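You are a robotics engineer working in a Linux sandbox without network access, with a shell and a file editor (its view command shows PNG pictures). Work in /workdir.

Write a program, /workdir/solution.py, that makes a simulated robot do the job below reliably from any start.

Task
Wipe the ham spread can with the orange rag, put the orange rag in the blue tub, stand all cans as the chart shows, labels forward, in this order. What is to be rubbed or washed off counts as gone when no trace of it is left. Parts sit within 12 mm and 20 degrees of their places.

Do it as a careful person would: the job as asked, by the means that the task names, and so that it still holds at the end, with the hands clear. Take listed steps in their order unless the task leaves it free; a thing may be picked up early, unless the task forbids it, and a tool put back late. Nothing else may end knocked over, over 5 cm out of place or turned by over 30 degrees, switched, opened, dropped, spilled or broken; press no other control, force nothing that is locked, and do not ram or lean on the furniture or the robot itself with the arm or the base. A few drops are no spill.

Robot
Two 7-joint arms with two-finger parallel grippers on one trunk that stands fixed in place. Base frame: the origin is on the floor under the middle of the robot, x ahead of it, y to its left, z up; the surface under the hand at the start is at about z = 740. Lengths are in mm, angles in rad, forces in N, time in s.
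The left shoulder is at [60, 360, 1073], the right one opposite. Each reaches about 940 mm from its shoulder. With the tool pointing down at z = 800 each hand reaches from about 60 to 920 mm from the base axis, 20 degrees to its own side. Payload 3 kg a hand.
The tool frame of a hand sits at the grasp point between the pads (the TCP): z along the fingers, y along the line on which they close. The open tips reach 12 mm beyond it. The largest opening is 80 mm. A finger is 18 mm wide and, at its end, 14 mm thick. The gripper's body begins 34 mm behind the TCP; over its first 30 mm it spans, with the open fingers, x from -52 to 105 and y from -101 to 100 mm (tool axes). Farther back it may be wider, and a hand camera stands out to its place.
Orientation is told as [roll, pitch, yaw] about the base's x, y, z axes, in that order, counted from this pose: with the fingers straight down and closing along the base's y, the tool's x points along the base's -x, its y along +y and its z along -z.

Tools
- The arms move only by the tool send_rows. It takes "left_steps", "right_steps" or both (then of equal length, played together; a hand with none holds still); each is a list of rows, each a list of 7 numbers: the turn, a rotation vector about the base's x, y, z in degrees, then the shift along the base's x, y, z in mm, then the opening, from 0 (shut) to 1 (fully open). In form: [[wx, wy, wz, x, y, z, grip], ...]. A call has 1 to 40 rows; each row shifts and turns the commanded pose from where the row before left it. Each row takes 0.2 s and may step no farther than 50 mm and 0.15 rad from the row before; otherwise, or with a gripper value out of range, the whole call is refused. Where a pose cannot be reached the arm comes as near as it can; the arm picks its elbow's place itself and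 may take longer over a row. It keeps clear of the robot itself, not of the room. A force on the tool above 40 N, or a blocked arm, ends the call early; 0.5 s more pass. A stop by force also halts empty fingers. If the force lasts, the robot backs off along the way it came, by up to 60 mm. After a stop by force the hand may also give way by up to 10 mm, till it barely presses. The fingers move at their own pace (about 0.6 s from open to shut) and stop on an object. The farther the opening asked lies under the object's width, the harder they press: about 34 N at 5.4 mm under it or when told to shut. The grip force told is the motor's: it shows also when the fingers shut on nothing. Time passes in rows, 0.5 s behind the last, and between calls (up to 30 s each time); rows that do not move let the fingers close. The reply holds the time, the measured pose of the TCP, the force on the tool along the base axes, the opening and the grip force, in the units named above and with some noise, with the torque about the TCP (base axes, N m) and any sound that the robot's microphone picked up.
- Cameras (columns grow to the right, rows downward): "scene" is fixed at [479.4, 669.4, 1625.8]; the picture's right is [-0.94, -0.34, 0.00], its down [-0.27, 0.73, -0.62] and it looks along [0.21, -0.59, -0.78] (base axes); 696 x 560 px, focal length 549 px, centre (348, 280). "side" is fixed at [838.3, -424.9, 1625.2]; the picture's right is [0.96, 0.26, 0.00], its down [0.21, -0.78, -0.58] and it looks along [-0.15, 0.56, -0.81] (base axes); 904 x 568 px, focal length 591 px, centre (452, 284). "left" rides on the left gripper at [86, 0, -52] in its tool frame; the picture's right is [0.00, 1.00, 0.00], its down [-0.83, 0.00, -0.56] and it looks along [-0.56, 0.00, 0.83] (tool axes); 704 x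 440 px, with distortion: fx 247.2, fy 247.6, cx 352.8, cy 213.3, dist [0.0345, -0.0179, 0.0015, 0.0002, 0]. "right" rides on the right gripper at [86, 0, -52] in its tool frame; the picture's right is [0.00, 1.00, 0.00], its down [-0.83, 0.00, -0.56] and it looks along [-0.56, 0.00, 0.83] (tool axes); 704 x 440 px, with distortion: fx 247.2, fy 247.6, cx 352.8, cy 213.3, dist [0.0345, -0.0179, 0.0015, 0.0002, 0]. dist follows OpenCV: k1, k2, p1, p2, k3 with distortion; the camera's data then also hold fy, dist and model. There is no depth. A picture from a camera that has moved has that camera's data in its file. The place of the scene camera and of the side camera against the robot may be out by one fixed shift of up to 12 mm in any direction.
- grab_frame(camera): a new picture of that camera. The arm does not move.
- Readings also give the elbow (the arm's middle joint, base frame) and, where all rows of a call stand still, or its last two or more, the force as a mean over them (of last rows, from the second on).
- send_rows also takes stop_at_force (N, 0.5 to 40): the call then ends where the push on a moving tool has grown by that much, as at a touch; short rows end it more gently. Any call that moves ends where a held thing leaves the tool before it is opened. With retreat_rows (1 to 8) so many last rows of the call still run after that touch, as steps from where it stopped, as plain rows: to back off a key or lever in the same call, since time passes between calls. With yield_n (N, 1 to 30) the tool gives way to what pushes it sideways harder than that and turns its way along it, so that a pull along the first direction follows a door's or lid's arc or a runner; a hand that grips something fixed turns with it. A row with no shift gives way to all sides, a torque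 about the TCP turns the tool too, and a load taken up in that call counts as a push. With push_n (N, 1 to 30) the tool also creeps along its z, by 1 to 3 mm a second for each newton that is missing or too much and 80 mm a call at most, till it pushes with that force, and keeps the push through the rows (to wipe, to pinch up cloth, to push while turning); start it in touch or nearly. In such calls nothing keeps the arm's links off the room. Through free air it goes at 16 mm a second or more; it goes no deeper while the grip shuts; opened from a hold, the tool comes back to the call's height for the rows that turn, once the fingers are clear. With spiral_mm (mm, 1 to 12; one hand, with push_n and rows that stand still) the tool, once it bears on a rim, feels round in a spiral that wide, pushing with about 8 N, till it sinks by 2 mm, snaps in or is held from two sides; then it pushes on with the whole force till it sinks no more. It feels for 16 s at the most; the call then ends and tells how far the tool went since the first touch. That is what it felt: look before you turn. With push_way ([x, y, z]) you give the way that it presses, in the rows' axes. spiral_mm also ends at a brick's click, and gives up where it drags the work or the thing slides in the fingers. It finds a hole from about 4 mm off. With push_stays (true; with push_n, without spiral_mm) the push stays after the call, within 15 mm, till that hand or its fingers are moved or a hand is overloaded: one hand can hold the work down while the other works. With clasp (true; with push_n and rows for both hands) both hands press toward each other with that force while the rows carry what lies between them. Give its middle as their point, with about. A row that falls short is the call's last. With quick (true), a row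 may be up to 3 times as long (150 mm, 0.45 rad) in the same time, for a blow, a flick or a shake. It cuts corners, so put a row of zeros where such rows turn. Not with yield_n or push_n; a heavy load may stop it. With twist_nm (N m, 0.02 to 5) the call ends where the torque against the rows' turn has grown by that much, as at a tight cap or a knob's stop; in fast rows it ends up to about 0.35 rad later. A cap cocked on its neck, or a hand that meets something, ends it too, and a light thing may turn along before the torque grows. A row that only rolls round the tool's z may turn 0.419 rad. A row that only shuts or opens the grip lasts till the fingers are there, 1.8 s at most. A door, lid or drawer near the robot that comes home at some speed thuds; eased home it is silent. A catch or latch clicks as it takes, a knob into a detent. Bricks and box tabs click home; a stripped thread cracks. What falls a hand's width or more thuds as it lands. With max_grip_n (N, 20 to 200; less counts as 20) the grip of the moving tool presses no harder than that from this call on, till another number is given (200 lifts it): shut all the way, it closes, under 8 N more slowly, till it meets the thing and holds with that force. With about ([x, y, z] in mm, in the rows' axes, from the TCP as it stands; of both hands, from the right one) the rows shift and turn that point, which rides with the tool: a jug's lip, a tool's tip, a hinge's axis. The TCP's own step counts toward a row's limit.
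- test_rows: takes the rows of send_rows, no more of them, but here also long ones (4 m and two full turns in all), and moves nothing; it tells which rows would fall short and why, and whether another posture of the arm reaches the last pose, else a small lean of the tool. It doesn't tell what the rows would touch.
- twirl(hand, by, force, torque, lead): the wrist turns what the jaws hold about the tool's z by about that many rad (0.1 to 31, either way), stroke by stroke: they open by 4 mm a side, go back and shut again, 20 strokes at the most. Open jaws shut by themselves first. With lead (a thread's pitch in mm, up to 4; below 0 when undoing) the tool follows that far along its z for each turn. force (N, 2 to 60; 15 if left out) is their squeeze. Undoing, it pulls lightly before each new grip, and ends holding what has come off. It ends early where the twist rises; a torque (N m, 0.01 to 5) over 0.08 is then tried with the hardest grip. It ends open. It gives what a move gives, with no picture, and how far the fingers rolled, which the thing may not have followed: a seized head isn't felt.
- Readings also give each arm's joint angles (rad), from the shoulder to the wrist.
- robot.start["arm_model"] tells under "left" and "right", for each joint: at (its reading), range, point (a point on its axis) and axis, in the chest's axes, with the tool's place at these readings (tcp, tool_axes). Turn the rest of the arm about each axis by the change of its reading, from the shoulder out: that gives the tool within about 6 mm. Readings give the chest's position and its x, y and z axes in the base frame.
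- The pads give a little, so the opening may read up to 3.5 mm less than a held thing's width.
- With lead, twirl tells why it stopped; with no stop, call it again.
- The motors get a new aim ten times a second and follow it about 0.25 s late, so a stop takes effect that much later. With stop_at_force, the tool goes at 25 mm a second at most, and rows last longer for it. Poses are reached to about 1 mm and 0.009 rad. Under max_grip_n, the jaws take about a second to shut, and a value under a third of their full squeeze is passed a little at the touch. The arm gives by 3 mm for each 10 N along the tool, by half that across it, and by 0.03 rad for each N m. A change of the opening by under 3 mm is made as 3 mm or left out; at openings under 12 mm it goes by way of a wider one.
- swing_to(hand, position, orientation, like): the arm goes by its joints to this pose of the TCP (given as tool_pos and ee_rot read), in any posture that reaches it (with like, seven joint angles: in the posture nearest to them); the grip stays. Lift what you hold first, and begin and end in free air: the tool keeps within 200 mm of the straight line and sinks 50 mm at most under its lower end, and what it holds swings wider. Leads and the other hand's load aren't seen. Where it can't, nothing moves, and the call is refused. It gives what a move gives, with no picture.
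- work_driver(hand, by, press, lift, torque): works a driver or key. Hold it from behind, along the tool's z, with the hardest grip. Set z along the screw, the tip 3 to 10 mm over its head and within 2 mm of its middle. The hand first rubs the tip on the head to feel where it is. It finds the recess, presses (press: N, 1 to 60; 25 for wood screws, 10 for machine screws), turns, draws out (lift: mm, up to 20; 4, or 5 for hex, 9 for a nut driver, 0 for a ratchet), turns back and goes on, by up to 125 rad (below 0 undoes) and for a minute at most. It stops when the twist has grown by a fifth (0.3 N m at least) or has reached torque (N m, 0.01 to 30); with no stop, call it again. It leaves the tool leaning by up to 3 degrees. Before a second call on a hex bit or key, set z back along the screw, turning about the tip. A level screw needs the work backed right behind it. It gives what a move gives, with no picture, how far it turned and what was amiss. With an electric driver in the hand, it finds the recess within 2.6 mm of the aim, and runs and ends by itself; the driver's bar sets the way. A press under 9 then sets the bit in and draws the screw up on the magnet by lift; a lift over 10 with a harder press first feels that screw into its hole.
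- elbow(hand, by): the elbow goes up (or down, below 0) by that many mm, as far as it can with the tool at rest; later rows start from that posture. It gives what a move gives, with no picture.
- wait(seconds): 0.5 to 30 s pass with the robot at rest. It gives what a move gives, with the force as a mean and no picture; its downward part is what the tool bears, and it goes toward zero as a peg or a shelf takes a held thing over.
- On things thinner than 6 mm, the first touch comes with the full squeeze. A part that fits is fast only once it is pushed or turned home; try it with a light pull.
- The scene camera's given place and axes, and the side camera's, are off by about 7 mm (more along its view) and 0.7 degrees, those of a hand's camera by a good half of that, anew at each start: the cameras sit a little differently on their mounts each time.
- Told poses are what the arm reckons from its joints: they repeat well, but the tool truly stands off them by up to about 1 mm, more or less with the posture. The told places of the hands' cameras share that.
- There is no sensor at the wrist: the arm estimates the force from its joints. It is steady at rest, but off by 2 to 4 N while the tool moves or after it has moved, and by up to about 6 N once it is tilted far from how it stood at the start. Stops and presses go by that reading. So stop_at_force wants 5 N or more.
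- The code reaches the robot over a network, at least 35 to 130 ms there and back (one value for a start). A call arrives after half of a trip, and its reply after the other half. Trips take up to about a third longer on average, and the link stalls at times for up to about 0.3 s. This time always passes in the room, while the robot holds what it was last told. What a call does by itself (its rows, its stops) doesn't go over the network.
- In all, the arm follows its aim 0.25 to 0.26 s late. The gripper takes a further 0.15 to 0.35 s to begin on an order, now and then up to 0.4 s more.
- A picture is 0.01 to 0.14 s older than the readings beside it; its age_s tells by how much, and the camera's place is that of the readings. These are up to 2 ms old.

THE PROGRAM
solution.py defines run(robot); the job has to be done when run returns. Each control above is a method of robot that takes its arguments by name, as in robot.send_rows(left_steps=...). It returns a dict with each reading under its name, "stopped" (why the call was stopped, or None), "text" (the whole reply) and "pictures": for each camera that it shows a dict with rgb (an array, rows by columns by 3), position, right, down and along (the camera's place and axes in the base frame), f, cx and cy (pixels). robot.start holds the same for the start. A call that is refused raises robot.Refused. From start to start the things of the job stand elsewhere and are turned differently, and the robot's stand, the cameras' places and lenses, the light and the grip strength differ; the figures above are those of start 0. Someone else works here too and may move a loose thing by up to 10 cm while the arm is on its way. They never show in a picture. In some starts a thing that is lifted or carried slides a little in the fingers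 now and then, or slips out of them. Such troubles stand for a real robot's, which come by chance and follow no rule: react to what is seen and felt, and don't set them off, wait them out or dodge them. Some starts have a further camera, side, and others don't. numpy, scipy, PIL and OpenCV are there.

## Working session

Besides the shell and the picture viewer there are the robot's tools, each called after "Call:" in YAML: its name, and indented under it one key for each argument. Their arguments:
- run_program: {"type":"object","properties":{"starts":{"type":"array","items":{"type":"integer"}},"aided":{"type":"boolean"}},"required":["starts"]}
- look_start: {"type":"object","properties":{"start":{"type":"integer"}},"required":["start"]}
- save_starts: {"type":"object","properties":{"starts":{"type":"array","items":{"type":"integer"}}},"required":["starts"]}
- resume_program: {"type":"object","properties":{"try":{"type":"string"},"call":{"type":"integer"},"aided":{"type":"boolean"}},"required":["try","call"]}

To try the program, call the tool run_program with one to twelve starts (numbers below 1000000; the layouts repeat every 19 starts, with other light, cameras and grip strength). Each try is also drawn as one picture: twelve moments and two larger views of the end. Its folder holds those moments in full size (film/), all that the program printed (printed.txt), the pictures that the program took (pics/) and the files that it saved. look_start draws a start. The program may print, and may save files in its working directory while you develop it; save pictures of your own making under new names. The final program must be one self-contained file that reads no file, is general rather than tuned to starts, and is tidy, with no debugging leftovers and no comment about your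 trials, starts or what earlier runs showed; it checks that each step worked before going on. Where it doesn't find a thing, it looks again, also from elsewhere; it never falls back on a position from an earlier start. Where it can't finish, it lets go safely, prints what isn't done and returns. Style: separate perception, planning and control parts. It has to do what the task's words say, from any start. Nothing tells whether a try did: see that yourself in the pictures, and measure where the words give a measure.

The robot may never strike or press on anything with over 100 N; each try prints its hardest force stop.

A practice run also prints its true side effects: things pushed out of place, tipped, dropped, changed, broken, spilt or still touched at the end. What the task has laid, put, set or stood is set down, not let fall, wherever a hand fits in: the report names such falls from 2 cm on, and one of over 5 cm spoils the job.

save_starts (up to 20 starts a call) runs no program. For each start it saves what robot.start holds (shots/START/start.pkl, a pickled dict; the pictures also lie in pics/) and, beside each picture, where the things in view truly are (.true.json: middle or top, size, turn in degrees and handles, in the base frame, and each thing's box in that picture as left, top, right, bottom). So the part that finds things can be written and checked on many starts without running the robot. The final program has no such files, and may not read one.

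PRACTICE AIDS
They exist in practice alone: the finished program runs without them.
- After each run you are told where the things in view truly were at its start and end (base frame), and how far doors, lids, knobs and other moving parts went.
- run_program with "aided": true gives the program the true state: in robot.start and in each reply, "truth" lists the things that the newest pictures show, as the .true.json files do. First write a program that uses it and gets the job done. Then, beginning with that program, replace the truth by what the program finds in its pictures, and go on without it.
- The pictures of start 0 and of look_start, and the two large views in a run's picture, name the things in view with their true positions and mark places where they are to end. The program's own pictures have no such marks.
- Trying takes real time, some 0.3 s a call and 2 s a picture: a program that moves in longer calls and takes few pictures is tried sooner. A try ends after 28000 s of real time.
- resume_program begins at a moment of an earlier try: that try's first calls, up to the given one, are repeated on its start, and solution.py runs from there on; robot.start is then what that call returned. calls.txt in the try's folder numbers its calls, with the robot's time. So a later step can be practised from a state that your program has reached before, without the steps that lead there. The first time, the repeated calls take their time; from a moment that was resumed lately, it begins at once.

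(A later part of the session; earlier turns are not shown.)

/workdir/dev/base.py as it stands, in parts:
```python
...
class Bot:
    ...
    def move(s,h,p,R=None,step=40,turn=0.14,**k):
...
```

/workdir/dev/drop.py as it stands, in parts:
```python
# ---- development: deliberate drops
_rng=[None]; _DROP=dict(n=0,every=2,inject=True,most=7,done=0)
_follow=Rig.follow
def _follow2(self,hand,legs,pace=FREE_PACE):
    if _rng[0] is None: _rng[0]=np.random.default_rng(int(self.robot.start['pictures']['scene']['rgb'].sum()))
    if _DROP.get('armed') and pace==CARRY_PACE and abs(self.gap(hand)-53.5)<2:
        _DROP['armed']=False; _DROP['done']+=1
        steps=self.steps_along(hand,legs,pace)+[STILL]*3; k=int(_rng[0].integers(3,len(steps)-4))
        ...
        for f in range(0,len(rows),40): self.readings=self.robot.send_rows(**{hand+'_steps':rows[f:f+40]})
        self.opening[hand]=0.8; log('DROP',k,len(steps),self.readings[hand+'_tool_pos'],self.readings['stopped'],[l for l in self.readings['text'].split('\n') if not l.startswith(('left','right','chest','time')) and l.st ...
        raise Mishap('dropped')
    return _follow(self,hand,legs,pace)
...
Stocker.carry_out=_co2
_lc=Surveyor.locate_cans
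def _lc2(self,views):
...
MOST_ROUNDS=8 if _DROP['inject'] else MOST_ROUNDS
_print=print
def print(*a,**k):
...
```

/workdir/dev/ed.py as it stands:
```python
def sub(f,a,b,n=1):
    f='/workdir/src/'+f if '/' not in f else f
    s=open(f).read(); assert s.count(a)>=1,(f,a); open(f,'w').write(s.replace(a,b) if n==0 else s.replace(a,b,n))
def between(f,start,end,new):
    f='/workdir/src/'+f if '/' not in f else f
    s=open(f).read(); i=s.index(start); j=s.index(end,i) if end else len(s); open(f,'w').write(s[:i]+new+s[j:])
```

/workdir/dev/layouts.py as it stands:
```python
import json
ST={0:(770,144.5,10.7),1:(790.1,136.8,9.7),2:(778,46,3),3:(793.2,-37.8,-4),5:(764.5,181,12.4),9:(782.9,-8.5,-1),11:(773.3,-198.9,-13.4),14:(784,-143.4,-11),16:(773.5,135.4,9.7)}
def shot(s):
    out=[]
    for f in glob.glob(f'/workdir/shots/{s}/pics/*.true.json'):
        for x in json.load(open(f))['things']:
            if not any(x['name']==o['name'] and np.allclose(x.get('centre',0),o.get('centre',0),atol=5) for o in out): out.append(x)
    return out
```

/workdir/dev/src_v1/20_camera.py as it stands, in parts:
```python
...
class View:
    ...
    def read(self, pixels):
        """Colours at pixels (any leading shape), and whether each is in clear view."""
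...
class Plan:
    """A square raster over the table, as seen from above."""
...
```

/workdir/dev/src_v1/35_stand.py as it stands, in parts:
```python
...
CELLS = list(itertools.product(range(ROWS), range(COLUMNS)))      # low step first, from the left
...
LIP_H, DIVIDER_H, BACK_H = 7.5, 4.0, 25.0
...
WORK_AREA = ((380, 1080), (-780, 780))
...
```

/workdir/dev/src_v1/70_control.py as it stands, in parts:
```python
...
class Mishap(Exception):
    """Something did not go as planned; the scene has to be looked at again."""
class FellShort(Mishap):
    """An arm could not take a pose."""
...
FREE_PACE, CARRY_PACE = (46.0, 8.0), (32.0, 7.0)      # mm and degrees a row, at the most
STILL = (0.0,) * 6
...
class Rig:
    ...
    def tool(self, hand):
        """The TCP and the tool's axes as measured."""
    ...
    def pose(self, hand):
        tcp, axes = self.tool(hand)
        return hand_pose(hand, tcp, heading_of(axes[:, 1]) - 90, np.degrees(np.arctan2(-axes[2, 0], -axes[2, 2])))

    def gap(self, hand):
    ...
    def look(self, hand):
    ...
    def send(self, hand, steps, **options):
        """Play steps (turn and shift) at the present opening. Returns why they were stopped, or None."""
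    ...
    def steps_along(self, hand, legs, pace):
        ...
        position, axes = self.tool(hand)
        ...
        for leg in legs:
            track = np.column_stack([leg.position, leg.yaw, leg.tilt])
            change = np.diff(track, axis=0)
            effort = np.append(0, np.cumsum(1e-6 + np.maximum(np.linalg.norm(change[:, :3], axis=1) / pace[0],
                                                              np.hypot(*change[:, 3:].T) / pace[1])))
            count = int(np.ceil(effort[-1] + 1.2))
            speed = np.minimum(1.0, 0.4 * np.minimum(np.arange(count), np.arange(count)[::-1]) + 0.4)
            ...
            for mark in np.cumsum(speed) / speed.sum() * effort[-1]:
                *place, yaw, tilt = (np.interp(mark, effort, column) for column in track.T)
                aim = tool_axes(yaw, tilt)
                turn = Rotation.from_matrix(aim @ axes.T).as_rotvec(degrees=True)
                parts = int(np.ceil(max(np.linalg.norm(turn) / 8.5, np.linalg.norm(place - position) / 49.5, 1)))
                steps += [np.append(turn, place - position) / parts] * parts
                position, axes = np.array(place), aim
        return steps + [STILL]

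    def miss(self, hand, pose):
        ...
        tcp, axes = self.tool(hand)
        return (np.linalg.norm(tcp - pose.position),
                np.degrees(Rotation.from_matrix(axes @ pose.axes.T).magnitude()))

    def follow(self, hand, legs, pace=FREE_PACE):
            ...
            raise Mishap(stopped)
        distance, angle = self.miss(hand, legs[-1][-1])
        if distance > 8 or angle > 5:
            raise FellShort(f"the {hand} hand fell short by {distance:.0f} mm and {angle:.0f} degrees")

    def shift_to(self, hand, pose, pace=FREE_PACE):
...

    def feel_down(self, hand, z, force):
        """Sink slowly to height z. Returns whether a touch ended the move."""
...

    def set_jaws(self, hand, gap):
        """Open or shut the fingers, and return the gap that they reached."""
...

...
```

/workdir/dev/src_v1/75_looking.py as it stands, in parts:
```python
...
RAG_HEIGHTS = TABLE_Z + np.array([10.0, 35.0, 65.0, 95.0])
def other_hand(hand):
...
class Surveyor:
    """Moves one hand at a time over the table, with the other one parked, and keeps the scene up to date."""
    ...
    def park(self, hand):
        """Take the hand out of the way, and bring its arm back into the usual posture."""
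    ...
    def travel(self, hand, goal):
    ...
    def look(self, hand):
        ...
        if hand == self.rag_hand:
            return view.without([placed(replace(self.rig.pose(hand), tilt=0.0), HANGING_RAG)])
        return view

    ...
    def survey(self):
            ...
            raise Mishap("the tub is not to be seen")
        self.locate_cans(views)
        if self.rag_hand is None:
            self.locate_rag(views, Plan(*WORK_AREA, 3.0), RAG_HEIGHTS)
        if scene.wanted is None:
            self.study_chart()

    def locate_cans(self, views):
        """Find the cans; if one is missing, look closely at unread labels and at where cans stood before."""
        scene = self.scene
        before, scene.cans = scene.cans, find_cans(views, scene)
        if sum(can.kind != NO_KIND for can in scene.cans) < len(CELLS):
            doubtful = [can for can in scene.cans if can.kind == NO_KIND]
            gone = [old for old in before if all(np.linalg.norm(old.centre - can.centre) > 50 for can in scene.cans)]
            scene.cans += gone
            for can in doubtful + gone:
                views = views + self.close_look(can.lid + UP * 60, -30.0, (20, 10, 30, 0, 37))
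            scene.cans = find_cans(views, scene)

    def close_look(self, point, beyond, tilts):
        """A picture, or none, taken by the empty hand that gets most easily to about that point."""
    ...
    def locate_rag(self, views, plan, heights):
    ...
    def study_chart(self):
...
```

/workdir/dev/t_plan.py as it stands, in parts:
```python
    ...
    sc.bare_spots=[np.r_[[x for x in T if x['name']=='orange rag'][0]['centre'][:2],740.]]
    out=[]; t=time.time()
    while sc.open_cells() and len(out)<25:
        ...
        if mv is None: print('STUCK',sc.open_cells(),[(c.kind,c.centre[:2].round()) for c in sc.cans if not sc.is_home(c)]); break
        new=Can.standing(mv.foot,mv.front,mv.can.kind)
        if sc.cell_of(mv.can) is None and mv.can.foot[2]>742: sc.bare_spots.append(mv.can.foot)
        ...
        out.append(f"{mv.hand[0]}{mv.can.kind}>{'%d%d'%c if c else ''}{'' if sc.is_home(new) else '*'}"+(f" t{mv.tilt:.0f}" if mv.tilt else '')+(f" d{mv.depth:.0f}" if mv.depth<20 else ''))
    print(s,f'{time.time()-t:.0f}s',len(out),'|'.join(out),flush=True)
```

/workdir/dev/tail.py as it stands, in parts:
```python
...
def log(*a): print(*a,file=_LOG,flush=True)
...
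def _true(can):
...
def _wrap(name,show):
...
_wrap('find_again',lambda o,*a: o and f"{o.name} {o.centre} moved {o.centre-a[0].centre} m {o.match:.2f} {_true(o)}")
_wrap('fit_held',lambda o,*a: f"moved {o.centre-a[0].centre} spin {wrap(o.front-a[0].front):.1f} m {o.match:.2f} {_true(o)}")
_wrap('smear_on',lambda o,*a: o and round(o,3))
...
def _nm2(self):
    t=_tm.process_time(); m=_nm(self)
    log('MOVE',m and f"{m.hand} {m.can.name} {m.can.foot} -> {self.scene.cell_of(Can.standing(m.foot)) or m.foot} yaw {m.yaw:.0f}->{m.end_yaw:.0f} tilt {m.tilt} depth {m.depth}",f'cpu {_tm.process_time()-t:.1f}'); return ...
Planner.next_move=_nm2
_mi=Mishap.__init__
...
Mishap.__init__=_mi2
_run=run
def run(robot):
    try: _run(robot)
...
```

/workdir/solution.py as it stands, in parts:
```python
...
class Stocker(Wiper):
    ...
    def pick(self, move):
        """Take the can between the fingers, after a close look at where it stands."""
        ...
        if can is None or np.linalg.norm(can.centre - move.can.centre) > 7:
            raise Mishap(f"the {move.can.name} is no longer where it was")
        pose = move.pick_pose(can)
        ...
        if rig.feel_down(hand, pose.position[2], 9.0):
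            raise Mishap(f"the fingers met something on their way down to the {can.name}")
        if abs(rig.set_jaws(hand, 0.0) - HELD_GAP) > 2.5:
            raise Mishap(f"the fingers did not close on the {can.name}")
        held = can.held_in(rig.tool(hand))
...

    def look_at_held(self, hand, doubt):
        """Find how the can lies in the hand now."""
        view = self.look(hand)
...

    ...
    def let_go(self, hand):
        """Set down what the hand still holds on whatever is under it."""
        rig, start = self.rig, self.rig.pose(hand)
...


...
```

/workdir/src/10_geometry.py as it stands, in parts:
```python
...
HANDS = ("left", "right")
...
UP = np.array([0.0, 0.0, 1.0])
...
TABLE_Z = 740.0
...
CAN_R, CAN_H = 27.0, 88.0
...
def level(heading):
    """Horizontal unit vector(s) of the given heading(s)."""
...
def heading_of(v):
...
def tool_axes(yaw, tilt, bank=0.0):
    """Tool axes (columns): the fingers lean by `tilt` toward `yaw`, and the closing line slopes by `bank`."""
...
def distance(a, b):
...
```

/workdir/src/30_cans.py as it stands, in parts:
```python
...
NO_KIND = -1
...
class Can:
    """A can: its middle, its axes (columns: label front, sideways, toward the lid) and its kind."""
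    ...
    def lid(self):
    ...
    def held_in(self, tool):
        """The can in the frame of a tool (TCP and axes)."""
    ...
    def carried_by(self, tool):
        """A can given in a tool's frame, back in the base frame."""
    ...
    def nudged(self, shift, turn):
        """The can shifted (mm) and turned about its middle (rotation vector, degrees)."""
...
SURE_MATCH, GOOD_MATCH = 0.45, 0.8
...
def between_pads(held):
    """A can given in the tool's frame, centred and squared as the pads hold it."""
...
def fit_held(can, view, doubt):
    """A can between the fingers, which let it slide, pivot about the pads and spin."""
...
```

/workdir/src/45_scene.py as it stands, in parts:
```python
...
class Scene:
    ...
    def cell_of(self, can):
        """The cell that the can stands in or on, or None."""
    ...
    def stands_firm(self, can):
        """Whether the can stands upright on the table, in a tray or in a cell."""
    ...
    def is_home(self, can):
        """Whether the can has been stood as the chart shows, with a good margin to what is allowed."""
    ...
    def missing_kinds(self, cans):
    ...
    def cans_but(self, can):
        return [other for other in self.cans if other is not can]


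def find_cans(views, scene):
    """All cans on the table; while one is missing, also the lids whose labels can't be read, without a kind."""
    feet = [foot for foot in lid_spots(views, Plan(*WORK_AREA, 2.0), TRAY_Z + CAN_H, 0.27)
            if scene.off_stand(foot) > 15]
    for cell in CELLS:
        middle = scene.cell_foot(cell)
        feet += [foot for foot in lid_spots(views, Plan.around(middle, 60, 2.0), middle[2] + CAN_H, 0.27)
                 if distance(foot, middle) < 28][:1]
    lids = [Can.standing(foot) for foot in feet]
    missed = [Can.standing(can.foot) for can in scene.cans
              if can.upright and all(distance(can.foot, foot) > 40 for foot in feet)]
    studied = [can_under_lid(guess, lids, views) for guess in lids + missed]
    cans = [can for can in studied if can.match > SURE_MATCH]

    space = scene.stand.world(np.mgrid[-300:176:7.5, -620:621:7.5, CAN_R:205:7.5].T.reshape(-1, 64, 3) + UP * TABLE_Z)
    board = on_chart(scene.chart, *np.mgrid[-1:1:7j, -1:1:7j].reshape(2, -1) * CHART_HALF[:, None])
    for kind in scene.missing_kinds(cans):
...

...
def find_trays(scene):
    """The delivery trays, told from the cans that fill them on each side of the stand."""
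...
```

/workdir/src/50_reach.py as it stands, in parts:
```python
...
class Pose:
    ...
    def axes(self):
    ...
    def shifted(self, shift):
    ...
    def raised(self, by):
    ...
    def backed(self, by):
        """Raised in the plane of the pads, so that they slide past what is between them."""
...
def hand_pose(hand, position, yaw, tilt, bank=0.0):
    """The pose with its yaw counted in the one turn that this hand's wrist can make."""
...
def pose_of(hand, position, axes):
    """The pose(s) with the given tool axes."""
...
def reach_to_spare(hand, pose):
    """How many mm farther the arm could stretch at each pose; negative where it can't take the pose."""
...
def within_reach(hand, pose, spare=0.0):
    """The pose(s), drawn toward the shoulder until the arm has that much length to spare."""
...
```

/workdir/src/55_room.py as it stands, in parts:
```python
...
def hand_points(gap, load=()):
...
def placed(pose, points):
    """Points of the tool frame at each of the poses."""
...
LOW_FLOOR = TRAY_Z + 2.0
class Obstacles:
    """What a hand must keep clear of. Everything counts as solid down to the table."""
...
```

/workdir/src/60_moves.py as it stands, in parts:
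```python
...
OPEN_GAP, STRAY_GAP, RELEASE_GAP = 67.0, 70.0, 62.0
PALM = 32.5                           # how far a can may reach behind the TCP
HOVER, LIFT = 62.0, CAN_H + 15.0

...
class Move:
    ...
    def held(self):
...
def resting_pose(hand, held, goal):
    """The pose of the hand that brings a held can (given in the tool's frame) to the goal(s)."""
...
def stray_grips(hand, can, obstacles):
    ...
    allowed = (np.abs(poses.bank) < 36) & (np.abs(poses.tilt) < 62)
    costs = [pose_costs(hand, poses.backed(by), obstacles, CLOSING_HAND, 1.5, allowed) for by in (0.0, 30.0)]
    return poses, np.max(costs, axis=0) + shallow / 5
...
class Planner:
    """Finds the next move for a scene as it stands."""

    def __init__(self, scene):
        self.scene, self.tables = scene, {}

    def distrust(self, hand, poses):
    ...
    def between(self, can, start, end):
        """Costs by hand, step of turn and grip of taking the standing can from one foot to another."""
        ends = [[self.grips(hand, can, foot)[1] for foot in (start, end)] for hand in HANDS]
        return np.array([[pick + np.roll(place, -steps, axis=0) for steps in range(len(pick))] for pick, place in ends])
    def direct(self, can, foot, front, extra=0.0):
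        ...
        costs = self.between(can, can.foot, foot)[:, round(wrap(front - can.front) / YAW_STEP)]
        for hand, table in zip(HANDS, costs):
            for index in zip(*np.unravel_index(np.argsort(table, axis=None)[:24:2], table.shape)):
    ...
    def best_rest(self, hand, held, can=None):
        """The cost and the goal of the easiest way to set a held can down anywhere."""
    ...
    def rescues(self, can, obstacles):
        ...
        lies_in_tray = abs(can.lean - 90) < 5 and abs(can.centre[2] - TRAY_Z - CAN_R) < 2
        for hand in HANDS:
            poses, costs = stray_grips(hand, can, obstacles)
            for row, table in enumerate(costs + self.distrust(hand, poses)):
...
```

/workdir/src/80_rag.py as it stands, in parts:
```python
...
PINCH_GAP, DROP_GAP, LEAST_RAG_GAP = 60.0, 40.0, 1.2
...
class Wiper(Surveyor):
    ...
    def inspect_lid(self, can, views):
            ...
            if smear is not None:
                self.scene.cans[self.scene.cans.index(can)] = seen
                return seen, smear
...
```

```bash
cd /workdir && cat > /tmp/e1.py <<'EOF'
exec(open('/workdir/dev/ed.py').read())
# control
sub('70_control.py','''        tcp, axes = self.tool(hand)
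        return hand_pose(hand, tcp, heading_of(axes[:, 1]) - 90, np.degrees(np.arctan2(-axes[2, 0], -axes[2, 2])))
''','''        return pose_of(hand, *self.tool(hand))
''')
sub('70_control.py','''            track = np.column_stack([leg.position, leg.yaw, leg.tilt])
            change = np.diff(track, axis=0)
            effort = np.append(0, np.cumsum(1e-6 + np.maximum(np.linalg.norm(change[:, :3], axis=1) / pace[0],
                                                              np.hypot(*change[:, 3:].T) / pace[1])))
''','''            track = np.column_stack([leg.position, *np.broadcast_arrays(leg.yaw, leg.tilt, leg.bank)])
            change = np.linalg.norm(np.diff(track, axis=0).reshape(-1, 2, 3), axis=-1)
            effort = np.append(0, np.cumsum(1e-6 + np.max(change / pace, axis=1)))
''')
sub('70_control.py','''                *place, yaw, tilt = (np.interp(mark, effort, column) for column in track.T)
                aim = tool_axes(yaw, tilt)
''','''                place, angles = np.reshape([np.interp(mark, effort, column) for column in track.T], (2, 3))
                aim = tool_axes(*angles)
''')
sub('70_control.py','position, axes = np.array(place), aim','position, axes = place, aim')
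sub('70_control.py','''        distance, angle = self.miss(hand, legs[-1][-1])
        if distance > 8 or angle > 5:
            raise FellShort(f"the {hand} hand fell short by {distance:.0f} mm and {angle:.0f} degrees")
''','''        shift, turn = self.miss(hand, legs[-1][-1])
        if shift > 8 or turn > 5:
            raise FellShort(f"the {hand} hand fell short by {shift:.0f} mm and {turn:.0f} degrees")
''')
sub('70_control.py','''        return (np.linalg.norm(tcp - pose.position),
                np.degrees(Rotation.from_matrix(axes @ pose.axes.T).magnitude()))
''','''        return distance(tcp, pose.position), np.degrees(Rotation.from_matrix(axes @ pose.axes.T).magnitude())
''')
between('70_control.py','    def feel_down(','    def set_jaws(','''    def feel_along(self, hand, shift, force):
        """Move slowly by a shift. Returns whether a touch ended the move."""
        count = max(1, int(np.ceil(np.linalg.norm(shift) / 4.5)))
        stopped = self.send(hand, [(0, 0, 0, *shift / count)] * count, stop_at_force=force)
        if stopped and "as much as was asked" not in stopped:
            raise Mishap(stopped)
        return stopped is not None

    def feel_down(self, hand, z, force):
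        return self.feel_along(hand, UP * (z - self.tool(hand)[0][2]), force)

''')
# scene
sub('45_scene.py','''        return [other for other in self.cans if other is not can]
''','''        return [other for other in self.cans if other is not can]

    def update(self, can, seen):
        self.cans[self.cans.index(can)] = seen

    def take(self, can):
        """Note that a can has been picked up."""
        self.cans.remove(can)
        if self.cell_of(can):
            self.stocked.discard(self.cell_of(can))
        elif self.stands_firm(can) and all(distance(spot, can.foot) > 20 for spot in self.bare_spots):
            self.bare_spots.append(can.foot)

    def put(self, can):
        """Note that a can has been set down."""
        self.cans.append(can)
        if self.cell_of(can):
            self.stocked.add(self.cell_of(can))
''')
sub('45_scene.py','''              if can.upright and all(distance(can.foot, foot) > 40 for foot in feet)]
    studied = [can_under_lid(guess, lids, views) for guess in lids + missed]
    cans = [can for can in studied if can.match > SURE_MATCH]
''','''              if can.upright and can.kind != NO_KIND and all(distance(can.foot, foot) > 40 for foot in feet)]
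    cans = []
    for can in sorted((can_under_lid(guess, lids, views) for guess in lids + missed), key=lambda can: -can.match):
        if can.match > SURE_MATCH and all(distance(can.centre, other.centre) > 45 for other in cans):
            cans.append(can)
''')
# looking
sub('75_looking.py','''        self.locate_cans(views)
        if self.rag_hand is None:
            self.locate_rag(views, Plan(*WORK_AREA, 3.0), RAG_HEIGHTS)
        if scene.wanted is None:
            self.study_chart()
''','''        if scene.wanted is None:
            self.study_chart()
        self.locate_cans(views)
        scene.trays = scene.trays or find_trays(scene)
        if self.rag_hand is None:
            self.locate_rag(views, Plan(*WORK_AREA, 3.0), RAG_HEIGHTS)
''')
sub('75_looking.py','if sum(can.kind != NO_KIND for can in scene.cans) < len(CELLS):','if scene.missing_kinds(scene.cans):')
sub('75_looking.py','all(np.linalg.norm(old.centre - can.centre) > 50','all(distance(old.centre, can.centre) > 50')
sub('75_looking.py','self.close_look(can.lid + UP * 60,','self.close_look(can.centre + UP * 104,')
sub('75_looking.py','replace(self.rig.pose(hand), tilt=0.0)','replace(self.rig.pose(hand), tilt=0.0, bank=0.0)')
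sub('80_rag.py','self.scene.cans[self.scene.cans.index(can)] = seen','self.scene.update(can, seen)')
# planner
sub('60_moves.py','''    def __init__(self, scene):
        self.scene, self.tables = scene, {}
''','''    def __init__(self, scene, hands=HANDS):
        self.scene, self.hands, self.tables = scene, hands, {}
''')
sub('60_moves.py','for foot in (start, end)] for hand in HANDS]','for foot in (start, end)] for hand in self.hands]')
sub('60_moves.py','zip(HANDS, costs)','zip(self.hands, costs)')
sub('60_moves.py','''        for hand in HANDS:
            poses, costs = stray_grips''','''        for hand in self.hands:
            poses, costs = stray_grips''')
EOF
python3 /tmp/e1.py
cat > src/85_cans.py <<'EOF'


# ======================================================================================
# Control: work with the cans
# ======================================================================================

HELD_GAP = 2 * CAN_R - 0.6
TOUCH_FORCE = 5.0


class Stocker(Wiper):
    """Also takes up cans and sets them down."""

    def approach(self, move):
        """Bring the open hand over the can, and return the can as it shows from there."""
        rig, scene, hand = self.rig, self.scene, move.hand
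        firm = scene.stands_firm(move.can)
        self.park(other_hand(hand))
        gap = OPEN_GAP - 3 * bool(scene.cell_of(move.can)) if firm else STRAY_GAP
        if abs(rig.gap(hand) - gap) > 2:
            rig.set_jaws(hand, gap)
        self.travel(hand, within_reach(hand, move.pick.backed(APPROACH).raised(HOVER - APPROACH)))
        seen = (find_again if firm else find_stray_again)(move.can, scene.cans_but(move.can), self.look(hand))
        if seen is None:
            raise Mishap(f"the {move.can.name} is no longer where it was")
        scene.update(move.can, seen)
        return seen

    def grasp(self, hand, can, pose):
        rig = self.rig
        rig.shift_to(hand, pose.backed(APPROACH))
        if rig.feel_along(hand, pose.position - pose.backed(APPROACH).position, 9.0):
            raise Mishap(f"the fingers met something on their way down to the {can.name}")
        if abs(rig.set_jaws(hand, 0.0) - HELD_GAP) > 2.5:
            raise Mishap(f"the fingers did not close on the {can.name}")
        self.held[hand] = between_pads(can.held_in(rig.tool(hand)))
        self.scene.take(can)
        self.look_at_held(hand, 0.0 if self.scene.stands_firm(can) else 4.0)

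    def look_at_held(self, hand, doubt):
        """Find how the can lies in the hand now."""
        view = self.look(hand)
        self.held[hand] = between_pads(fit_held(self.held[hand].carried_by(view.tool), view, doubt).held_in(view.tool))

    def pose_for(self, hand, goal):
        """The pose that brings the held can to the goal, if the hand can take it."""
        pose = resting_pose(hand, self.held[hand], goal)
        room = Obstacles(self.scene, floor=LOW_FLOOR).room(placed(pose, hand_points(RELEASE_GAP)))
        if room < 0 or reach_to_spare(hand, pose) < -5:
            self.scene.bad_grips.append((hand, pose))
            raise Mishap(f"the {goal.name} lies askew in the fingers")
        return pose

    def lower(self, hand, goal):
        """Let the held can down till it touches, looking twice how it lies in the hand. Returns the pose aimed at."""
        rig = self.rig
        for height, end, force in ((LIFT, 24.0, 12.0), (24.0, -9.0, TOUCH_FORCE)):
            self.look_at_held(hand, 3.0)
            pose = self.pose_for(hand, goal)
            rig.shift_to(hand, pose.raised(height), (20.0, 5.0))
            if rig.feel_down(hand, pose.position[2] + end, force):
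                return pose
        self.scene.bad_grips.append((hand, pose))
        raise Mishap(f"the {goal.name} found nothing to rest on")

    def place(self, hand, goal):
        """Set the held can down as the goal shows it, and see that it stays there."""
        rig, scene = self.rig, self.scene
        for miss in (0.0, -3.0, 3.0):
            self.travel(hand, self.pose_for(hand, goal).raised(LIFT))
            pose = self.lower(hand, goal.nudged(miss * level(scene.stand.heading), (0, 0, 0)))
            if rig.tool(hand)[0][2] < pose.position[2] + LIP_H - 1.2:
                break
        else:
            scene.bad_grips.append((hand, pose))
            raise Mishap(f"the {goal.name} does not go down into its place")
        rig.set_jaws(hand, RELEASE_GAP)
        del self.held[hand]
        scene.put(goal)
        rig.shift_to(hand, within_reach(hand, pose.raised(HOVER)), CARRY_PACE)
        seen = (find_again if goal.upright else find_stray_again)(goal, scene.cans_but(goal), self.look(hand))
        if seen is None:
            raise Mishap(f"the {goal.name} is not where it was put")
        scene.update(goal, seen)

    def put_aside(self, hand):
        """Set the held can down wherever that is easiest."""
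        cost, goal = Planner(self.scene).best_rest(hand, self.held[hand])
        if not np.isfinite(cost):
            raise Mishap(f"there is no free spot for the {self.held[hand].name}")
        self.place(hand, goal)

    def carry_out(self, move):
        """Make the move, unless a close look shows that the can has shifted and it has to be planned anew."""
        scene, hand = self.scene, move.hand
        try:
            can = self.approach(move)
            if max(distance(can.foot, move.can.foot), distance(can.lid, move.can.lid)) > 7:
                return
            self.grasp(hand, can, move.pick.shifted(can.centre - move.can.centre))
        except Mishap:
            scene.bad_grips.append((hand, move.pick))
            raise
        if scene.stands_firm(move.can):
            self.place(hand, move.goal)
        else:
            self.put_aside(hand)

    def free_hands(self):
        """After a mishap: set down a can that is still held, and open fingers that hold nothing."""
        rig = self.rig
        for hand in HANDS:
            if hand == self.rag_hand and rig.gap(hand) < LEAST_RAG_GAP:
                self.rag_hand = None
            if hand in self.held and abs(rig.gap(hand) - HELD_GAP) < 4:
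                self.put_aside(hand)
            if hand in self.held:                       # keep clear of where it fell, until it has been seen
                self.scene.cans.append(replace(self.held.pop(hand).carried_by(rig.tool(hand)), kind=NO_KIND))
            if hand != self.rag_hand and rig.opening[hand] == 0:
                rig.set_jaws(hand, OPEN_GAP)

    def let_go(self, hand):
        """Set down what the hand still holds on whatever is under it."""
        rig, start = self.rig, self.rig.pose(hand)
        if hand in self.held or hand == self.rag_hand:
            rig.feel_down(hand, TABLE_Z + 30, 6.0)
            rig.set_jaws(hand, RELEASE_GAP)
            self.held.pop(hand, None)
            self.rag_hand = None if hand == self.rag_hand else self.rag_hand
            rig.shift_to(hand, start)
EOF
python3 - <<'EOF'
exec(open('/workdir/dev/ed.py').read())
sub('60_moves.py','HOVER, LIFT = 62.0, CAN_H + 15.0','APPROACH, HOVER, LIFT = 42.0, 62.0, CAN_H + 15.0      # over a grip: to feel down from, to look from, to carry at')
sub('60_moves.py','for by in (0.0, 30.0)]','for by in (0.0, APPROACH / 2, APPROACH)]')
EOF
grep -n "slip\|left the tool" -r runs/0*/log.txt | head; grep -n -B6 -A14 "left the tool" runs/010_start131/log.txt | cut -c1-330 | head -60
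```

```text
runs/008_start3/log.txt:53:  send right 22 {} 179.7 [727.2, -435.0, 907.9] F [-1.0, 0.0, -0.3] gap 0.0 stopped in row 5 (right hand): the held thing left the tool; the commanded pose is now the measured one
runs/008_start3/log.txt:54:MISHAP stopped in row 5 (right hand): the held thing left the tool; the commanded pose is now the measured one
runs/010_start122/log.txt:228:  send left 21 {} 477.6 [666.2, -211.6, 942.2] F [-1.5, 1.4, -0.5] gap 0.0 stopped in row 6 (left hand): the held thing left the tool; the commanded pose is now the measured one
runs/010_start122/log.txt:229:MISHAP stopped in row 6 (left hand): the held thing left the tool; the commanded pose is now the measured one
runs/010_start131/log.txt:89:  send left 22 {} 227.8 [747.4, 278.5, 932.6] F [0.2, 1.3, -1.1] gap 0.0 stopped in row 15 (left hand): the held thing left the tool; the commanded pose is now the measured one
runs/010_start131/log.txt:90:MISHAP stopped in row 15 (left hand): the held thing left the tool; the commanded pose is now the measured one
runs/011_start120/log.txt:54:  send right 19 {} 159.9 [642.3, -305.0, 913.7] F [-1.6, -0.3, -1.9] gap 33.6 stopped in row 5 (right hand): the held thing left the tool; the commanded pose is now the measured one
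runs/011_start120/log.txt:55:MISHAP stopped in row 5 (right hand): the held thing left the tool; the commanded pose is now the measured one
runs/011_start120/log.txt:56:PRINT Mishap: stopped in row 5 (right hand): the held thing left the tool; the commanded pose is now the measured one
runs/011_start120/log.txt:129:DROP 10 20 [747.6, 424.3, 933.7] stopped in row 7 (left hand): the held thing left the tool; the commanded pose is now the measured one ['stopped in row 7 (left hand): the held thing left the tool; the commanded pose is now the measured one']
83-  pic 32 left pick 218.4
84-  find_again tomato paste can [792.4 397.3 788. ] moved [ 1.  -0.2  0. ] m 0.93 err [ 1.4 -0.7  0. ] front 0 lean 0.0/0 
85-  send left 10 {'stop_at_force': 9.0} 222.4 [792.0, 397.7, 811.3] F [-1.0, -0.3, -0.2] gap 67.0 None
86-  send left 1 {} 224.1 [792.1, 397.7, 811.3] F [-1.2, -0.4, 0.4] gap 53.6 None
87-  pic 33 left look_at_held 224.1
88-  fit_held moved [0.4 0.4 0. ] spin -0.4 m 0.94 err [ 0.8 -0.4  0. ] front -0 lean 0.0/0 
89:  send left 22 {} 227.8 [747.4, 278.5, 932.6] F [0.2, 1.3, -1.1] gap 0.0 stopped in row 15 (left hand): the held thing left the tool; the commanded pose is now the measured one
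90:MISHAP stopped in row 15 (left hand): the held thing left the tool; the commanded pose is now the measured one
91-  send left 1 {} 229.2 [747.2, 278.6, 932.5] F [-0.9, 0.0, -0.3] gap 67.0 None
92-  pic 34 left survey 231.4
93-  pic 35 left survey 233.9
94-  pic 36 left survey 236.6
95-  pic 37 left survey 239.9
96-  pic 38 left survey 244.6
97-  pic 39 left survey 247.9
98-  pic 40 left survey 250.2
99-  pic 41 left survey 253.6
100-  pic 42 left survey 255.3
101-  pic 43 right survey 260.6
102-  pic 44 right survey 262.9
103-  pic 45 right survey 265.8
104-  pic 46 right survey 268.9
```

```bash
cd /workdir && cat > /tmp/e2.py <<'EOF'
exec(open('/workdir/dev/ed.py').read())
sub('85_cans.py','''            if hand in self.held and abs(rig.gap(hand) - HELD_GAP) < 4:
''','''            if hand in self.held and abs(rig.set_jaws(hand, 0.0) - HELD_GAP) < 4:
                self.look_at_held(hand, 4.0)
''')
T='/workdir/dev/tail.py'
between(T,"    log('MOVE'","Planner.next_move=_nm2","""    e=m and resting_pose(m.hand,m.held,m.goal)
    log('MOVE',m and f"{m.hand} {m.can.name} {m.can.centre} L{m.can.lean:.0f} -> {self.scene.cell_of(m.goal) or m.goal.centre} L{m.goal.lean:.0f} yaw {m.pick.yaw:.0f}->{e.yaw:.0f} tilt {m.pick.tilt:.0f}->{e.tilt:.0f} bank {m.pick.bank:.0f} held {m.held.centre}",f'cpu {_tm.process_time()-t:.1f}'); return m
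""")
sub(T,"_wrap('fit_held'","""_wrap('find_stray_again',lambda o,*a: o and f"{o.name} {o.centre} moved {o.centre-a[0].centre} axis {np.round(o.axes[:,2],2).tolist()} m {o.match:.2f} {_true(o)}")
_wrap('find_stray',lambda o,*a: o and f"{o.name} {o.centre} axis {np.round(o.axes[:,2],2).tolist()} m {o.match:.2f}")
_wrap('find_trays',lambda o,*a: [(f.origin,round(f.heading),h) for f,h in o])
_wrap('fit_held'""")
sub(T,"_run=run\n","""_S=[]
_sv=Surveyor.survey
def _sv2(self):
    _sv(self); s=self.scene; f=lambda f:(f.origin,f.heading)
    _S.append(dict(pic=len(_PICS),cans=[(c.centre,c.axes,c.kind,c.match) for c in s.cans],stocked=set(s.stocked),bare=list(s.bare_spots)))
    _pk.dump(dict(stand=f(s.stand),tub=f(s.tub),chart=f(s.chart),trays=[(f(a),h) for a,h in s.trays],states=_S),open('scene.pkl','wb'))
Surveyor.survey=_sv2
_run=run
""")
D='/workdir/dev/drop.py'
between(D,"_lc=Surveyor.locate_cans","_print=print","")
sub(D,"every=2,inject=True,most=7","every=3,most=4")
sub(D,"        self.opening[hand]=0.8; log(","        self.send(hand,[STILL]); log(")
P='/workdir/dev/t_plan.py'
between(P,"        new=Can.standing","    print(s,f'{time","""        new=mv.goal; sc.take(mv.can); sc.put(new); c=sc.cell_of(new); dep=mv.can.lid[2]-mv.pick.position[2]
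        out.append(f"{mv.hand[0]}{mv.can.kind}>{'%d%d'%c if c else ''}{'' if sc.is_home(new) else '*'}"+(f" t{mv.pick.tilt:.0f}" if mv.pick.tilt else '')+(f" d{dep:.0f}" if dep<19.5 else ''))
""")
sub(P,"    out=[]; t=","    sc.trays=find_trays(sc)\n    out=[]; t=")
EOF
python3 /tmp/e2.py; export OMP_NUM_THREADS=1; (python3 dev/t_plan.py 0 1 2 3 4 5 6 7 8 9 > /tmp/p1 2>&1 &) ; timeout 550 python3 dev/t_plan.py 10 11 12 13 14 15 16 17 18; sleep 10; cat /tmp/p1
```

```text
10 17s 12 r2>02|r0>03|l2>00|r2>01 d15|l5>10|r3>13|l3>11|l3>12 t12 d15|r4>23 t12|l1>20 t-12|l1>21 t30|l4>22 t-37
11 18s 14 r2>00|r0>03|r2>02 d15|l2>01 t12|r3>13|r5>10|r3>11 t12|l3>* t22 d15|r3>12|r4>23|r1>21 t12|r4>22 t12|l1>* t22|r1>20 t22 d15
12 17s 13 r2>02|r0>03|l2>00|r2>01 d15|l5>10|l3>11|r3>13|l3>12 t12 d15|l1>20 t-12|r4>23 t22|l4>22 t-30|r1>*|l1>21 t22 d15
13 14s 13 r2>02|r0>03|l2>00|r2>01 t12|l5>10|l3>11|r3>13|l3>12 t12 d15|l1>20 t12|r4>23 t22|l4>22 t22|l1>* t12|l1>21 t12
14 29s 16 r2>01|r0>03|l2>00|r2>02 d15|r3>13|l5>10 t22|l3>*|r3>12|r4>23|r1>21 t12|l4>* t12|l3>* t37|l3>11 t22|r4>22 t12|l1>* t30|r1>20 t30
15 16s 13 r2>02|r0>03|l2>00|r2>01 d15|l5>10|r3>13|l3>11|l3>12 t12 d15|l1>20 t12|r4>23 t22|l1>21 t22|l4>*|r4>22 t22
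16 16s 13 r0>03|l2>00|r2>02|r2>* t12|l2>01|l5>10|l3>11|l3>12|r3>13 t12|l1>20|l4>22 t12|l1>21 t22 d15|r4>23 t37
17 14s 12 r0>03|r2>02|l2>00|r2>01 t12|l5>10|l3>11|r3>13 t12|l3>12 t12 d15|l1>20 t12|r4>23 t22|l1>21 t12|l4>22 t22 d15
18 26s 14 r2>02|r0>03|l2>00|r2>01 d15|r3>13|l5>10|l3>11 t-12|l3>*|r3>12 t12|r4>23 t12|l1>20 t22|l4>*|r4>22 t22|l1>21 t-22 d15
0 17s 13 r0>03|l2>00|r2>02|r2>* t12|l2>01|l5>10|l3>11|l3>12|r3>13 t12|l1>20|l1>21|l4>22 t12|r4>23 t37
1 16s 13 l2>00|r0>03|r2>02 t12|r2>* t12|l2>01|l5>10|l3>11|l3>12|r3>13 t22|l1>20|l1>21 t12|l4>22 t22 d15|r4>23 t45 d15
2 14s 12 r2>02|r0>03|l2>00|r2>01 d15|l5>10|l3>11|r3>13|l3>12 t12 d15|l1>20 t12|r4>23 t22|l1>21 t12|l4>22 t22 d15
3 21s 15 r2>02|r0>03|l2>00|r2>* t12|l2>01|r3>13|l5>10|l3>11 t12|l3>* t12|r3>12|r4>23 t12|l1>20 t22|l4>*|r4>22 t22 d15|r1>21 t-30 d11
4 22s 13 r2>02|r0>03|l2>00|r2>01 t12|l5>10|l3>11|r3>13 t12|l3>12 t12 d15|r4>23 t22|l1>20 t12|l1>21 t30|l4>*|l4>22 t30 d11
5 21s 14 l2>00|r0>03|l2>02|r2>*|l2>01|l5>10|l3>11|l3>13|r3>*|l3>12|l1>20|l1>21|l4>22 t-12|l4>23 t22 d15
6 25s 15 r2>02|r0>03|l2>00|r2>01|r3>13|l5>10|l3>11 t12|l3>*|r3>12 t12|l1>20 t22|r4>23 t12|l4>*|r4>22 t22 d15|l1>*|l1>21 t30 d11
7 26s 15 r2>02|l2>00|r0>03|r2>01 d15|r3>13|l5>10 t12|l3>11 t12|l3>*|r3>12 t12|r4>23 t12|l1>20 t30|l4>*|r4>22 t22 d15|l1>*|l1>21 t-45 d11
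```

```bash
cd /workdir && cat dev/drop.py | head -30; cat src/*.py dev/tail.py dev/drop.py > solution.py && python3 -c "import solution" && (python3 -m pyflakes --version; cat src/*.py > /tmp/s.py; python3 -m pyflakes /tmp/s.py)
```

```text
# ---- development: deliberate drops
_rng=[None]; _DROP=dict(n=0,every=3,most=4,done=0)
_follow=Rig.follow
def _follow2(self,hand,legs,pace=FREE_PACE):
    if _rng[0] is None: _rng[0]=np.random.default_rng(int(self.robot.start['pictures']['scene']['rgb'].sum()))
    if _DROP.get('armed') and pace==CARRY_PACE and abs(self.gap(hand)-53.5)<2:
        _DROP['armed']=False; _DROP['done']+=1
        steps=self.steps_along(hand,legs,pace)+[STILL]*3; k=int(_rng[0].integers(3,len(steps)-4))
        rows=[[*map(float,s),0] for s in steps[:k]]+[[*map(float,s),0.8] for s in steps[k:k+3]]
        for f in range(0,len(rows),40): self.readings=self.robot.send_rows(**{hand+'_steps':rows[f:f+40]})
        self.send(hand,[STILL]); log('DROP',k,len(steps),self.readings[hand+'_tool_pos'],self.readings['stopped'],[l for l in self.readings['text'].split('\n') if not l.startswith(('left','right','chest','time')) and l.strip()])
        raise Mishap('dropped')
    return _follow(self,hand,legs,pace)
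Rig.follow=_follow2
_co=Stocker.carry_out
def _co2(self,move):
    _DROP['n']+=1; _DROP['armed']=_DROP['n']%_DROP['every']==0 and _DROP['done']<_DROP['most'] and move.can.lean<3; return _co(self,move)
Stocker.carry_out=_co2
_print=print
def print(*a,**k):
    if k or not str(a[0]).startswith(('Mishap','Not done')): _print(*a,**k)
    else: log('PRINT',*a)
python3.13: No module named pyflakes
python3.13: No module named pyflakes
```

Call:
run_program:
  starts: [160,161,162,163]
  aided: true

```text
start 160: the program ran to its end; ended at 539 s after 294 calls; force stops 0; side effects: none; picture: runs/012_start160/film.png
truly, at the start (base frame, mm): ham spread can middle [748.0, -221.0, 788.0], turned -81.0 degrees; orange rag middle [607.0, 108.0, 751.0], its own corners [[610.0, 212.0, 749.0], [674.0, 125.0, 743.0], [591.0, 21.0, 774.0], [669.0, 74.0, 754.0]], 52% lying open; rag tub top [604.0, -56.0, 744.0], turned -84.0 degrees; cream corn can middle [865.0, 370.0, 788.0], turned 15.0 degrees; tomato paste can middle [782.0, 378.0, 788.0], turned -165.0 degrees; herring can middle [699.0, 386.0, 788.0], turned -60.0 degrees; herring can middle [857.0, 287.0, 788.0], turned -140.0 degrees; coconut cream can middle [774.0, 295.0, 788.0], turned -80.0 degrees; chicken loaf can middle [691.0, 303.0, 788.0], turned -115.0 degrees; coconut cream can middle [830.0, -229.0, 788.0], turned -86.0 degrees; cream corn can middle [665.0, -212.0, 788.0], turned -156.0 degrees; tomato paste can middle [822.0, -313.0, 788.0], turned 54.0 degrees; herring can middle [739.0, -304.0, 788.0], turned -16.0 degrees; tomato paste can middle [656.0, -296.0, 788.0], turned -131.0 degrees; left delivery tray middle [778.0, 336.0, 751.0], turned -95.0 degrees
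truly, at the end (base frame, mm): ham spread can middle [735.0, -80.0, 806.0], turned -87.0 degrees; orange rag middle [606.0, -57.0, 759.0], its own corners [[573.0, -23.0, 747.0], [597.0, 6.0, 756.0], [647.0, -41.0, 751.0], [636.0, -2.0, 753.0]], 32% lying open; rag tub top [604.0, -56.0, 744.0], turned -84.0 degrees; cream corn can middle [865.0, 371.0, 788.0], turned 14.0 degrees; tomato paste can middle [730.0, 77.0, 806.0], turned -85.0 degrees; herring can middle [700.0, 387.0, 788.0], turned -61.0 degrees; herring can middle [857.0, 287.0, 788.0], turned -141.0 degrees; coconut cream can middle [783.0, 378.0, 788.0], turned -76.0 degrees; chicken loaf can middle [702.0, 310.0, 788.0], turned -116.0 degrees; coconut cream can middle [830.0, -229.0, 788.0], turned -86.0 degrees; cream corn can middle [665.0, -212.0, 788.0], turned -156.0 degrees; tomato paste can middle [625.0, 219.0, 767.0], turned 118.0 degrees; herring can middle [739.0, -304.0, 788.0], turned -16.0 degrees; tomato paste can middle [731.0, -1.0, 806.0], turned -87.0 degrees

start 161: the program ran to its end; ended at 1941 s after 881 calls; force stops 0; side effects: none; picture: runs/012_start161/film.png
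truly, at the start (base frame, mm): ham spread can middle [656.0, -232.0, 788.0], turned -73.0 degrees; orange rag middle [603.0, 68.0, 751.0], its own corners [[612.0, 171.0, 749.0], [671.0, 80.0, 743.0], [586.0, -13.0, 780.0], [662.0, 29.0, 755.0]], 51% lying open; rag tub top [603.0, -91.0, 744.0], turned -91.0 degrees; cream corn can middle [860.0, 308.0, 788.0], turned 24.0 degrees; tomato paste can middle [778.0, 302.0, 788.0], turned -156.0 degrees; herring can middle [695.0, 296.0, 788.0], turned -51.0 degrees; herring can middle [866.0, 224.0, 788.0], turned -131.0 degrees; coconut cream can middle [784.0, 218.0, 788.0], turned -71.0 degrees; chicken loaf can middle [701.0, 212.0, 788.0], turned -106.0 degrees; coconut cream can middle [739.0, -230.0, 788.0], turned -78.0 degrees; cream corn can middle [573.0, -234.0, 788.0], turned -148.0 degrees; tomato paste can middle [741.0, -314.0, 788.0], turned 62.0 degrees; herring can middle [658.0, -316.0, 788.0], turned -8.0 degrees; tomato paste can middle [576.0, -318.0, 788.0], turned -123.0 degrees; left delivery tray middle [781.0, 260.0, 751.0], turned -86.0 degrees; right delivery tray middle [657.0, -274.0, 751.0], turned -88.0 degrees
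truly, at the end (base frame, mm): ham spread can middle [717.0, -125.0, 806.0], turned -91.0 degrees; orange rag middle [603.0, -97.0, 761.0], its own corners [[579.0, -98.0, 746.0], [582.0, -38.0, 751.0], [594.0, -124.0, 750.0], [614.0, -26.0, 753.0]], 30% lying open; rag tub top [603.0, -94.0, 744.0], turned -92.0 degrees; cream corn can middle [848.0, 31.0, 850.0], turned -91.0 degrees; tomato paste can middle [604.0, 15.0, 767.0], turned -102.0 degrees; herring can middle [784.0, 32.0, 828.0], turned -91.0 degrees; herring can middle [1029.0, 151.0, 767.0], turned -86.0 degrees; coconut cream can middle [847.0, -49.0, 850.0], turned -91.0 degrees; chicken loaf can middle [786.0, 111.0, 828.0], turned -92.0 degrees; coconut cream can middle [845.0, -130.0, 850.0], turned -90.0 degrees; cream corn can middle [849.0, 109.0, 850.0], turned -90.0 degrees; tomato paste can middle [718.0, -46.0, 806.0], turned -91.0 degrees; herring can middle [782.0, -127.0, 828.0], turned -91.0 degrees; tomato paste can middle [720.0, 33.0, 806.0], turned -91.0 degrees; right delivery tray middle [657.0, -274.0, 751.0], turned -88.0 degrees

start 162: the program ran to its end; ended at 11007 s after 6463 calls; force stops 0; side effects: none; picture: runs/012_start162/film.png
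truly, at the start (base frame, mm): ham spread can middle [775.0, -242.0, 788.0], turned -89.0 degrees; orange rag middle [596.0, 105.0, 750.0], its own corners [[599.0, 209.0, 749.0], [664.0, 122.0, 743.0], [574.0, 12.0, 766.0], [658.0, 71.0, 753.0]], 53% lying open; rag tub top [603.0, -66.0, 744.0], turned -89.0 degrees; cream corn can middle [808.0, 427.0, 788.0], turned 40.0 degrees; tomato paste can middle [730.0, 398.0, 788.0], turned -140.0 degrees; herring can middle [652.0, 370.0, 788.0], turned -35.0 degrees; herring can middle [836.0, 348.0, 788.0], turned -115.0 degrees; coconut cream can middle [758.0, 319.0, 788.0], turned -55.0 degrees; chicken loaf can middle [680.0, 291.0, 788.0], turned -90.0 degrees; coconut cream can middle [855.0, -262.0, 788.0], turned -94.0 degrees; cream corn can middle [694.0, -221.0, 788.0], turned -164.0 degrees; tomato paste can middle [834.0, -344.0, 788.0], turned 46.0 degrees; herring can middle [754.0, -323.0, 788.0], turned -24.0 degrees; tomato paste can middle [673.0, -302.0, 788.0], turned -139.0 degrees; left delivery tray middle [744.0, 359.0, 751.0], turned -70.0 degrees; blue tub middle [603.0, -66.0, 760.0], turned -89.0 degrees
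truly, at the end (base frame, mm): ham spread can middle [722.0, -82.0, 806.0], turned -89.0 degrees; orange rag middle [599.0, -52.0, 764.0], its own corners [[602.0, -8.0, 746.0], [640.0, -72.0, 749.0], [559.0, -120.0, 752.0], [635.0, -108.0, 749.0]], 35% lying open; rag tub top [595.0, -65.0, 744.0], turned -89.0 degrees; cream corn can middle [808.0, 427.0, 788.0], turned 40.0 degrees; tomato paste can middle [834.0, -344.0, 788.0], turned -57.0 degrees; herring can middle [780.0, 81.0, 828.0], turned -88.0 degrees; herring can middle [712.0, 315.0, 771.0], turned -150.0 degrees; coconut cream can middle [770.0, 324.0, 788.0], turned -54.0 degrees; chicken loaf can middle [578.0, 82.0, 784.0], turned -124.0 degrees; coconut cream can middle [858.0, -264.0, 788.0], turned -94.0 degrees; cream corn can middle [697.0, -224.0, 788.0], turned -164.0 degrees; tomato paste can middle [716.0, 72.0, 806.0], turned -87.0 degrees; herring can middle [786.0, -79.0, 828.0], turned -88.0 degrees; tomato paste can middle [719.0, -3.0, 806.0], turned -87.0 degrees; left delivery tray middle [744.0, 360.0, 751.0], turned -70.0 degrees

start 163: the program ran to its end; ended at 1435 s after 778 calls; force stops 0; side effects: none; picture: runs/012_start163/film.png
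truly, at the start (base frame, mm): ham spread can middle [702.0, -466.0, 788.0], turned -94.0 degrees; orange rag middle [612.0, -85.0, 750.0], its own corners [[644.0, 14.0, 749.0], [682.0, -87.0, 743.0], [561.0, -169.0, 762.0], [663.0, -135.0, 752.0]], 53% lying open; rag tub top [585.0, -253.0, 744.0], turned -100.0 degrees; cream corn can middle [862.0, 113.0, 788.0], turned 3.0 degrees; tomato paste can middle [783.0, 137.0, 788.0], turned -177.0 degrees; herring can middle [704.0, 162.0, 788.0], turned -72.0 degrees; herring can middle [837.0, 32.0, 788.0], turned -152.0 degrees; coconut cream can middle [758.0, 57.0, 788.0], turned -92.0 degrees; chicken loaf can middle [679.0, 82.0, 788.0], turned -127.0 degrees; coconut cream can middle [781.0, -492.0, 788.0], turned -99.0 degrees; cream corn can middle [623.0, -439.0, 788.0], turned -169.0 degrees; tomato paste can middle [754.0, -572.0, 788.0], turned 41.0 degrees; herring can middle [675.0, -545.0, 788.0], turned -29.0 degrees; tomato paste can middle [597.0, -519.0, 788.0], turned -144.0 degrees; blue tub middle [585.0, -253.0, 760.0], turned -100.0 degrees
truly, at the end (base frame, mm): ham spread can middle [683.0, -299.0, 806.0], turned -104.0 degrees; orange rag middle [577.0, -261.0, 762.0], its own corners [[539.0, -263.0, 765.0], [576.0, -211.0, 747.0], [628.0, -263.0, 749.0], [612.0, -197.0, 747.0]], 32% lying open; rag tub top [585.0, -253.0, 744.0], turned -100.0 degrees; cream corn can middle [863.0, -97.0, 850.0], turned -104.0 degrees; tomato paste can middle [702.0, -221.0, 806.0], turned -102.0 degrees; herring can middle [782.0, -159.0, 828.0], turned -104.0 degrees; herring can middle [764.0, -237.0, 828.0], turned -103.0 degrees; coconut cream can middle [827.0, -252.0, 850.0], turned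 -103.0 degrees; chicken loaf can middle [801.0, -82.0, 828.0], turned -104.0 degrees; coconut cream can middle [807.0, -329.0, 850.0], turned -103.0 degrees; cream corn can middle [844.0, -174.0, 850.0], turned -103.0 degrees; tomato paste can middle [720.0, -147.0, 806.0], turned -103.0 degrees; herring can middle [745.0, -313.0, 828.0], turned -104.0 degrees; tomato paste can middle [739.0, -66.0, 806.0], turned -103.0 degrees; blue tub middle [585.0, -253.0, 760.0], turned -100.0 degrees; right delivery tray middle [689.0, -505.0, 751.0], turned -109.0 degrees
```

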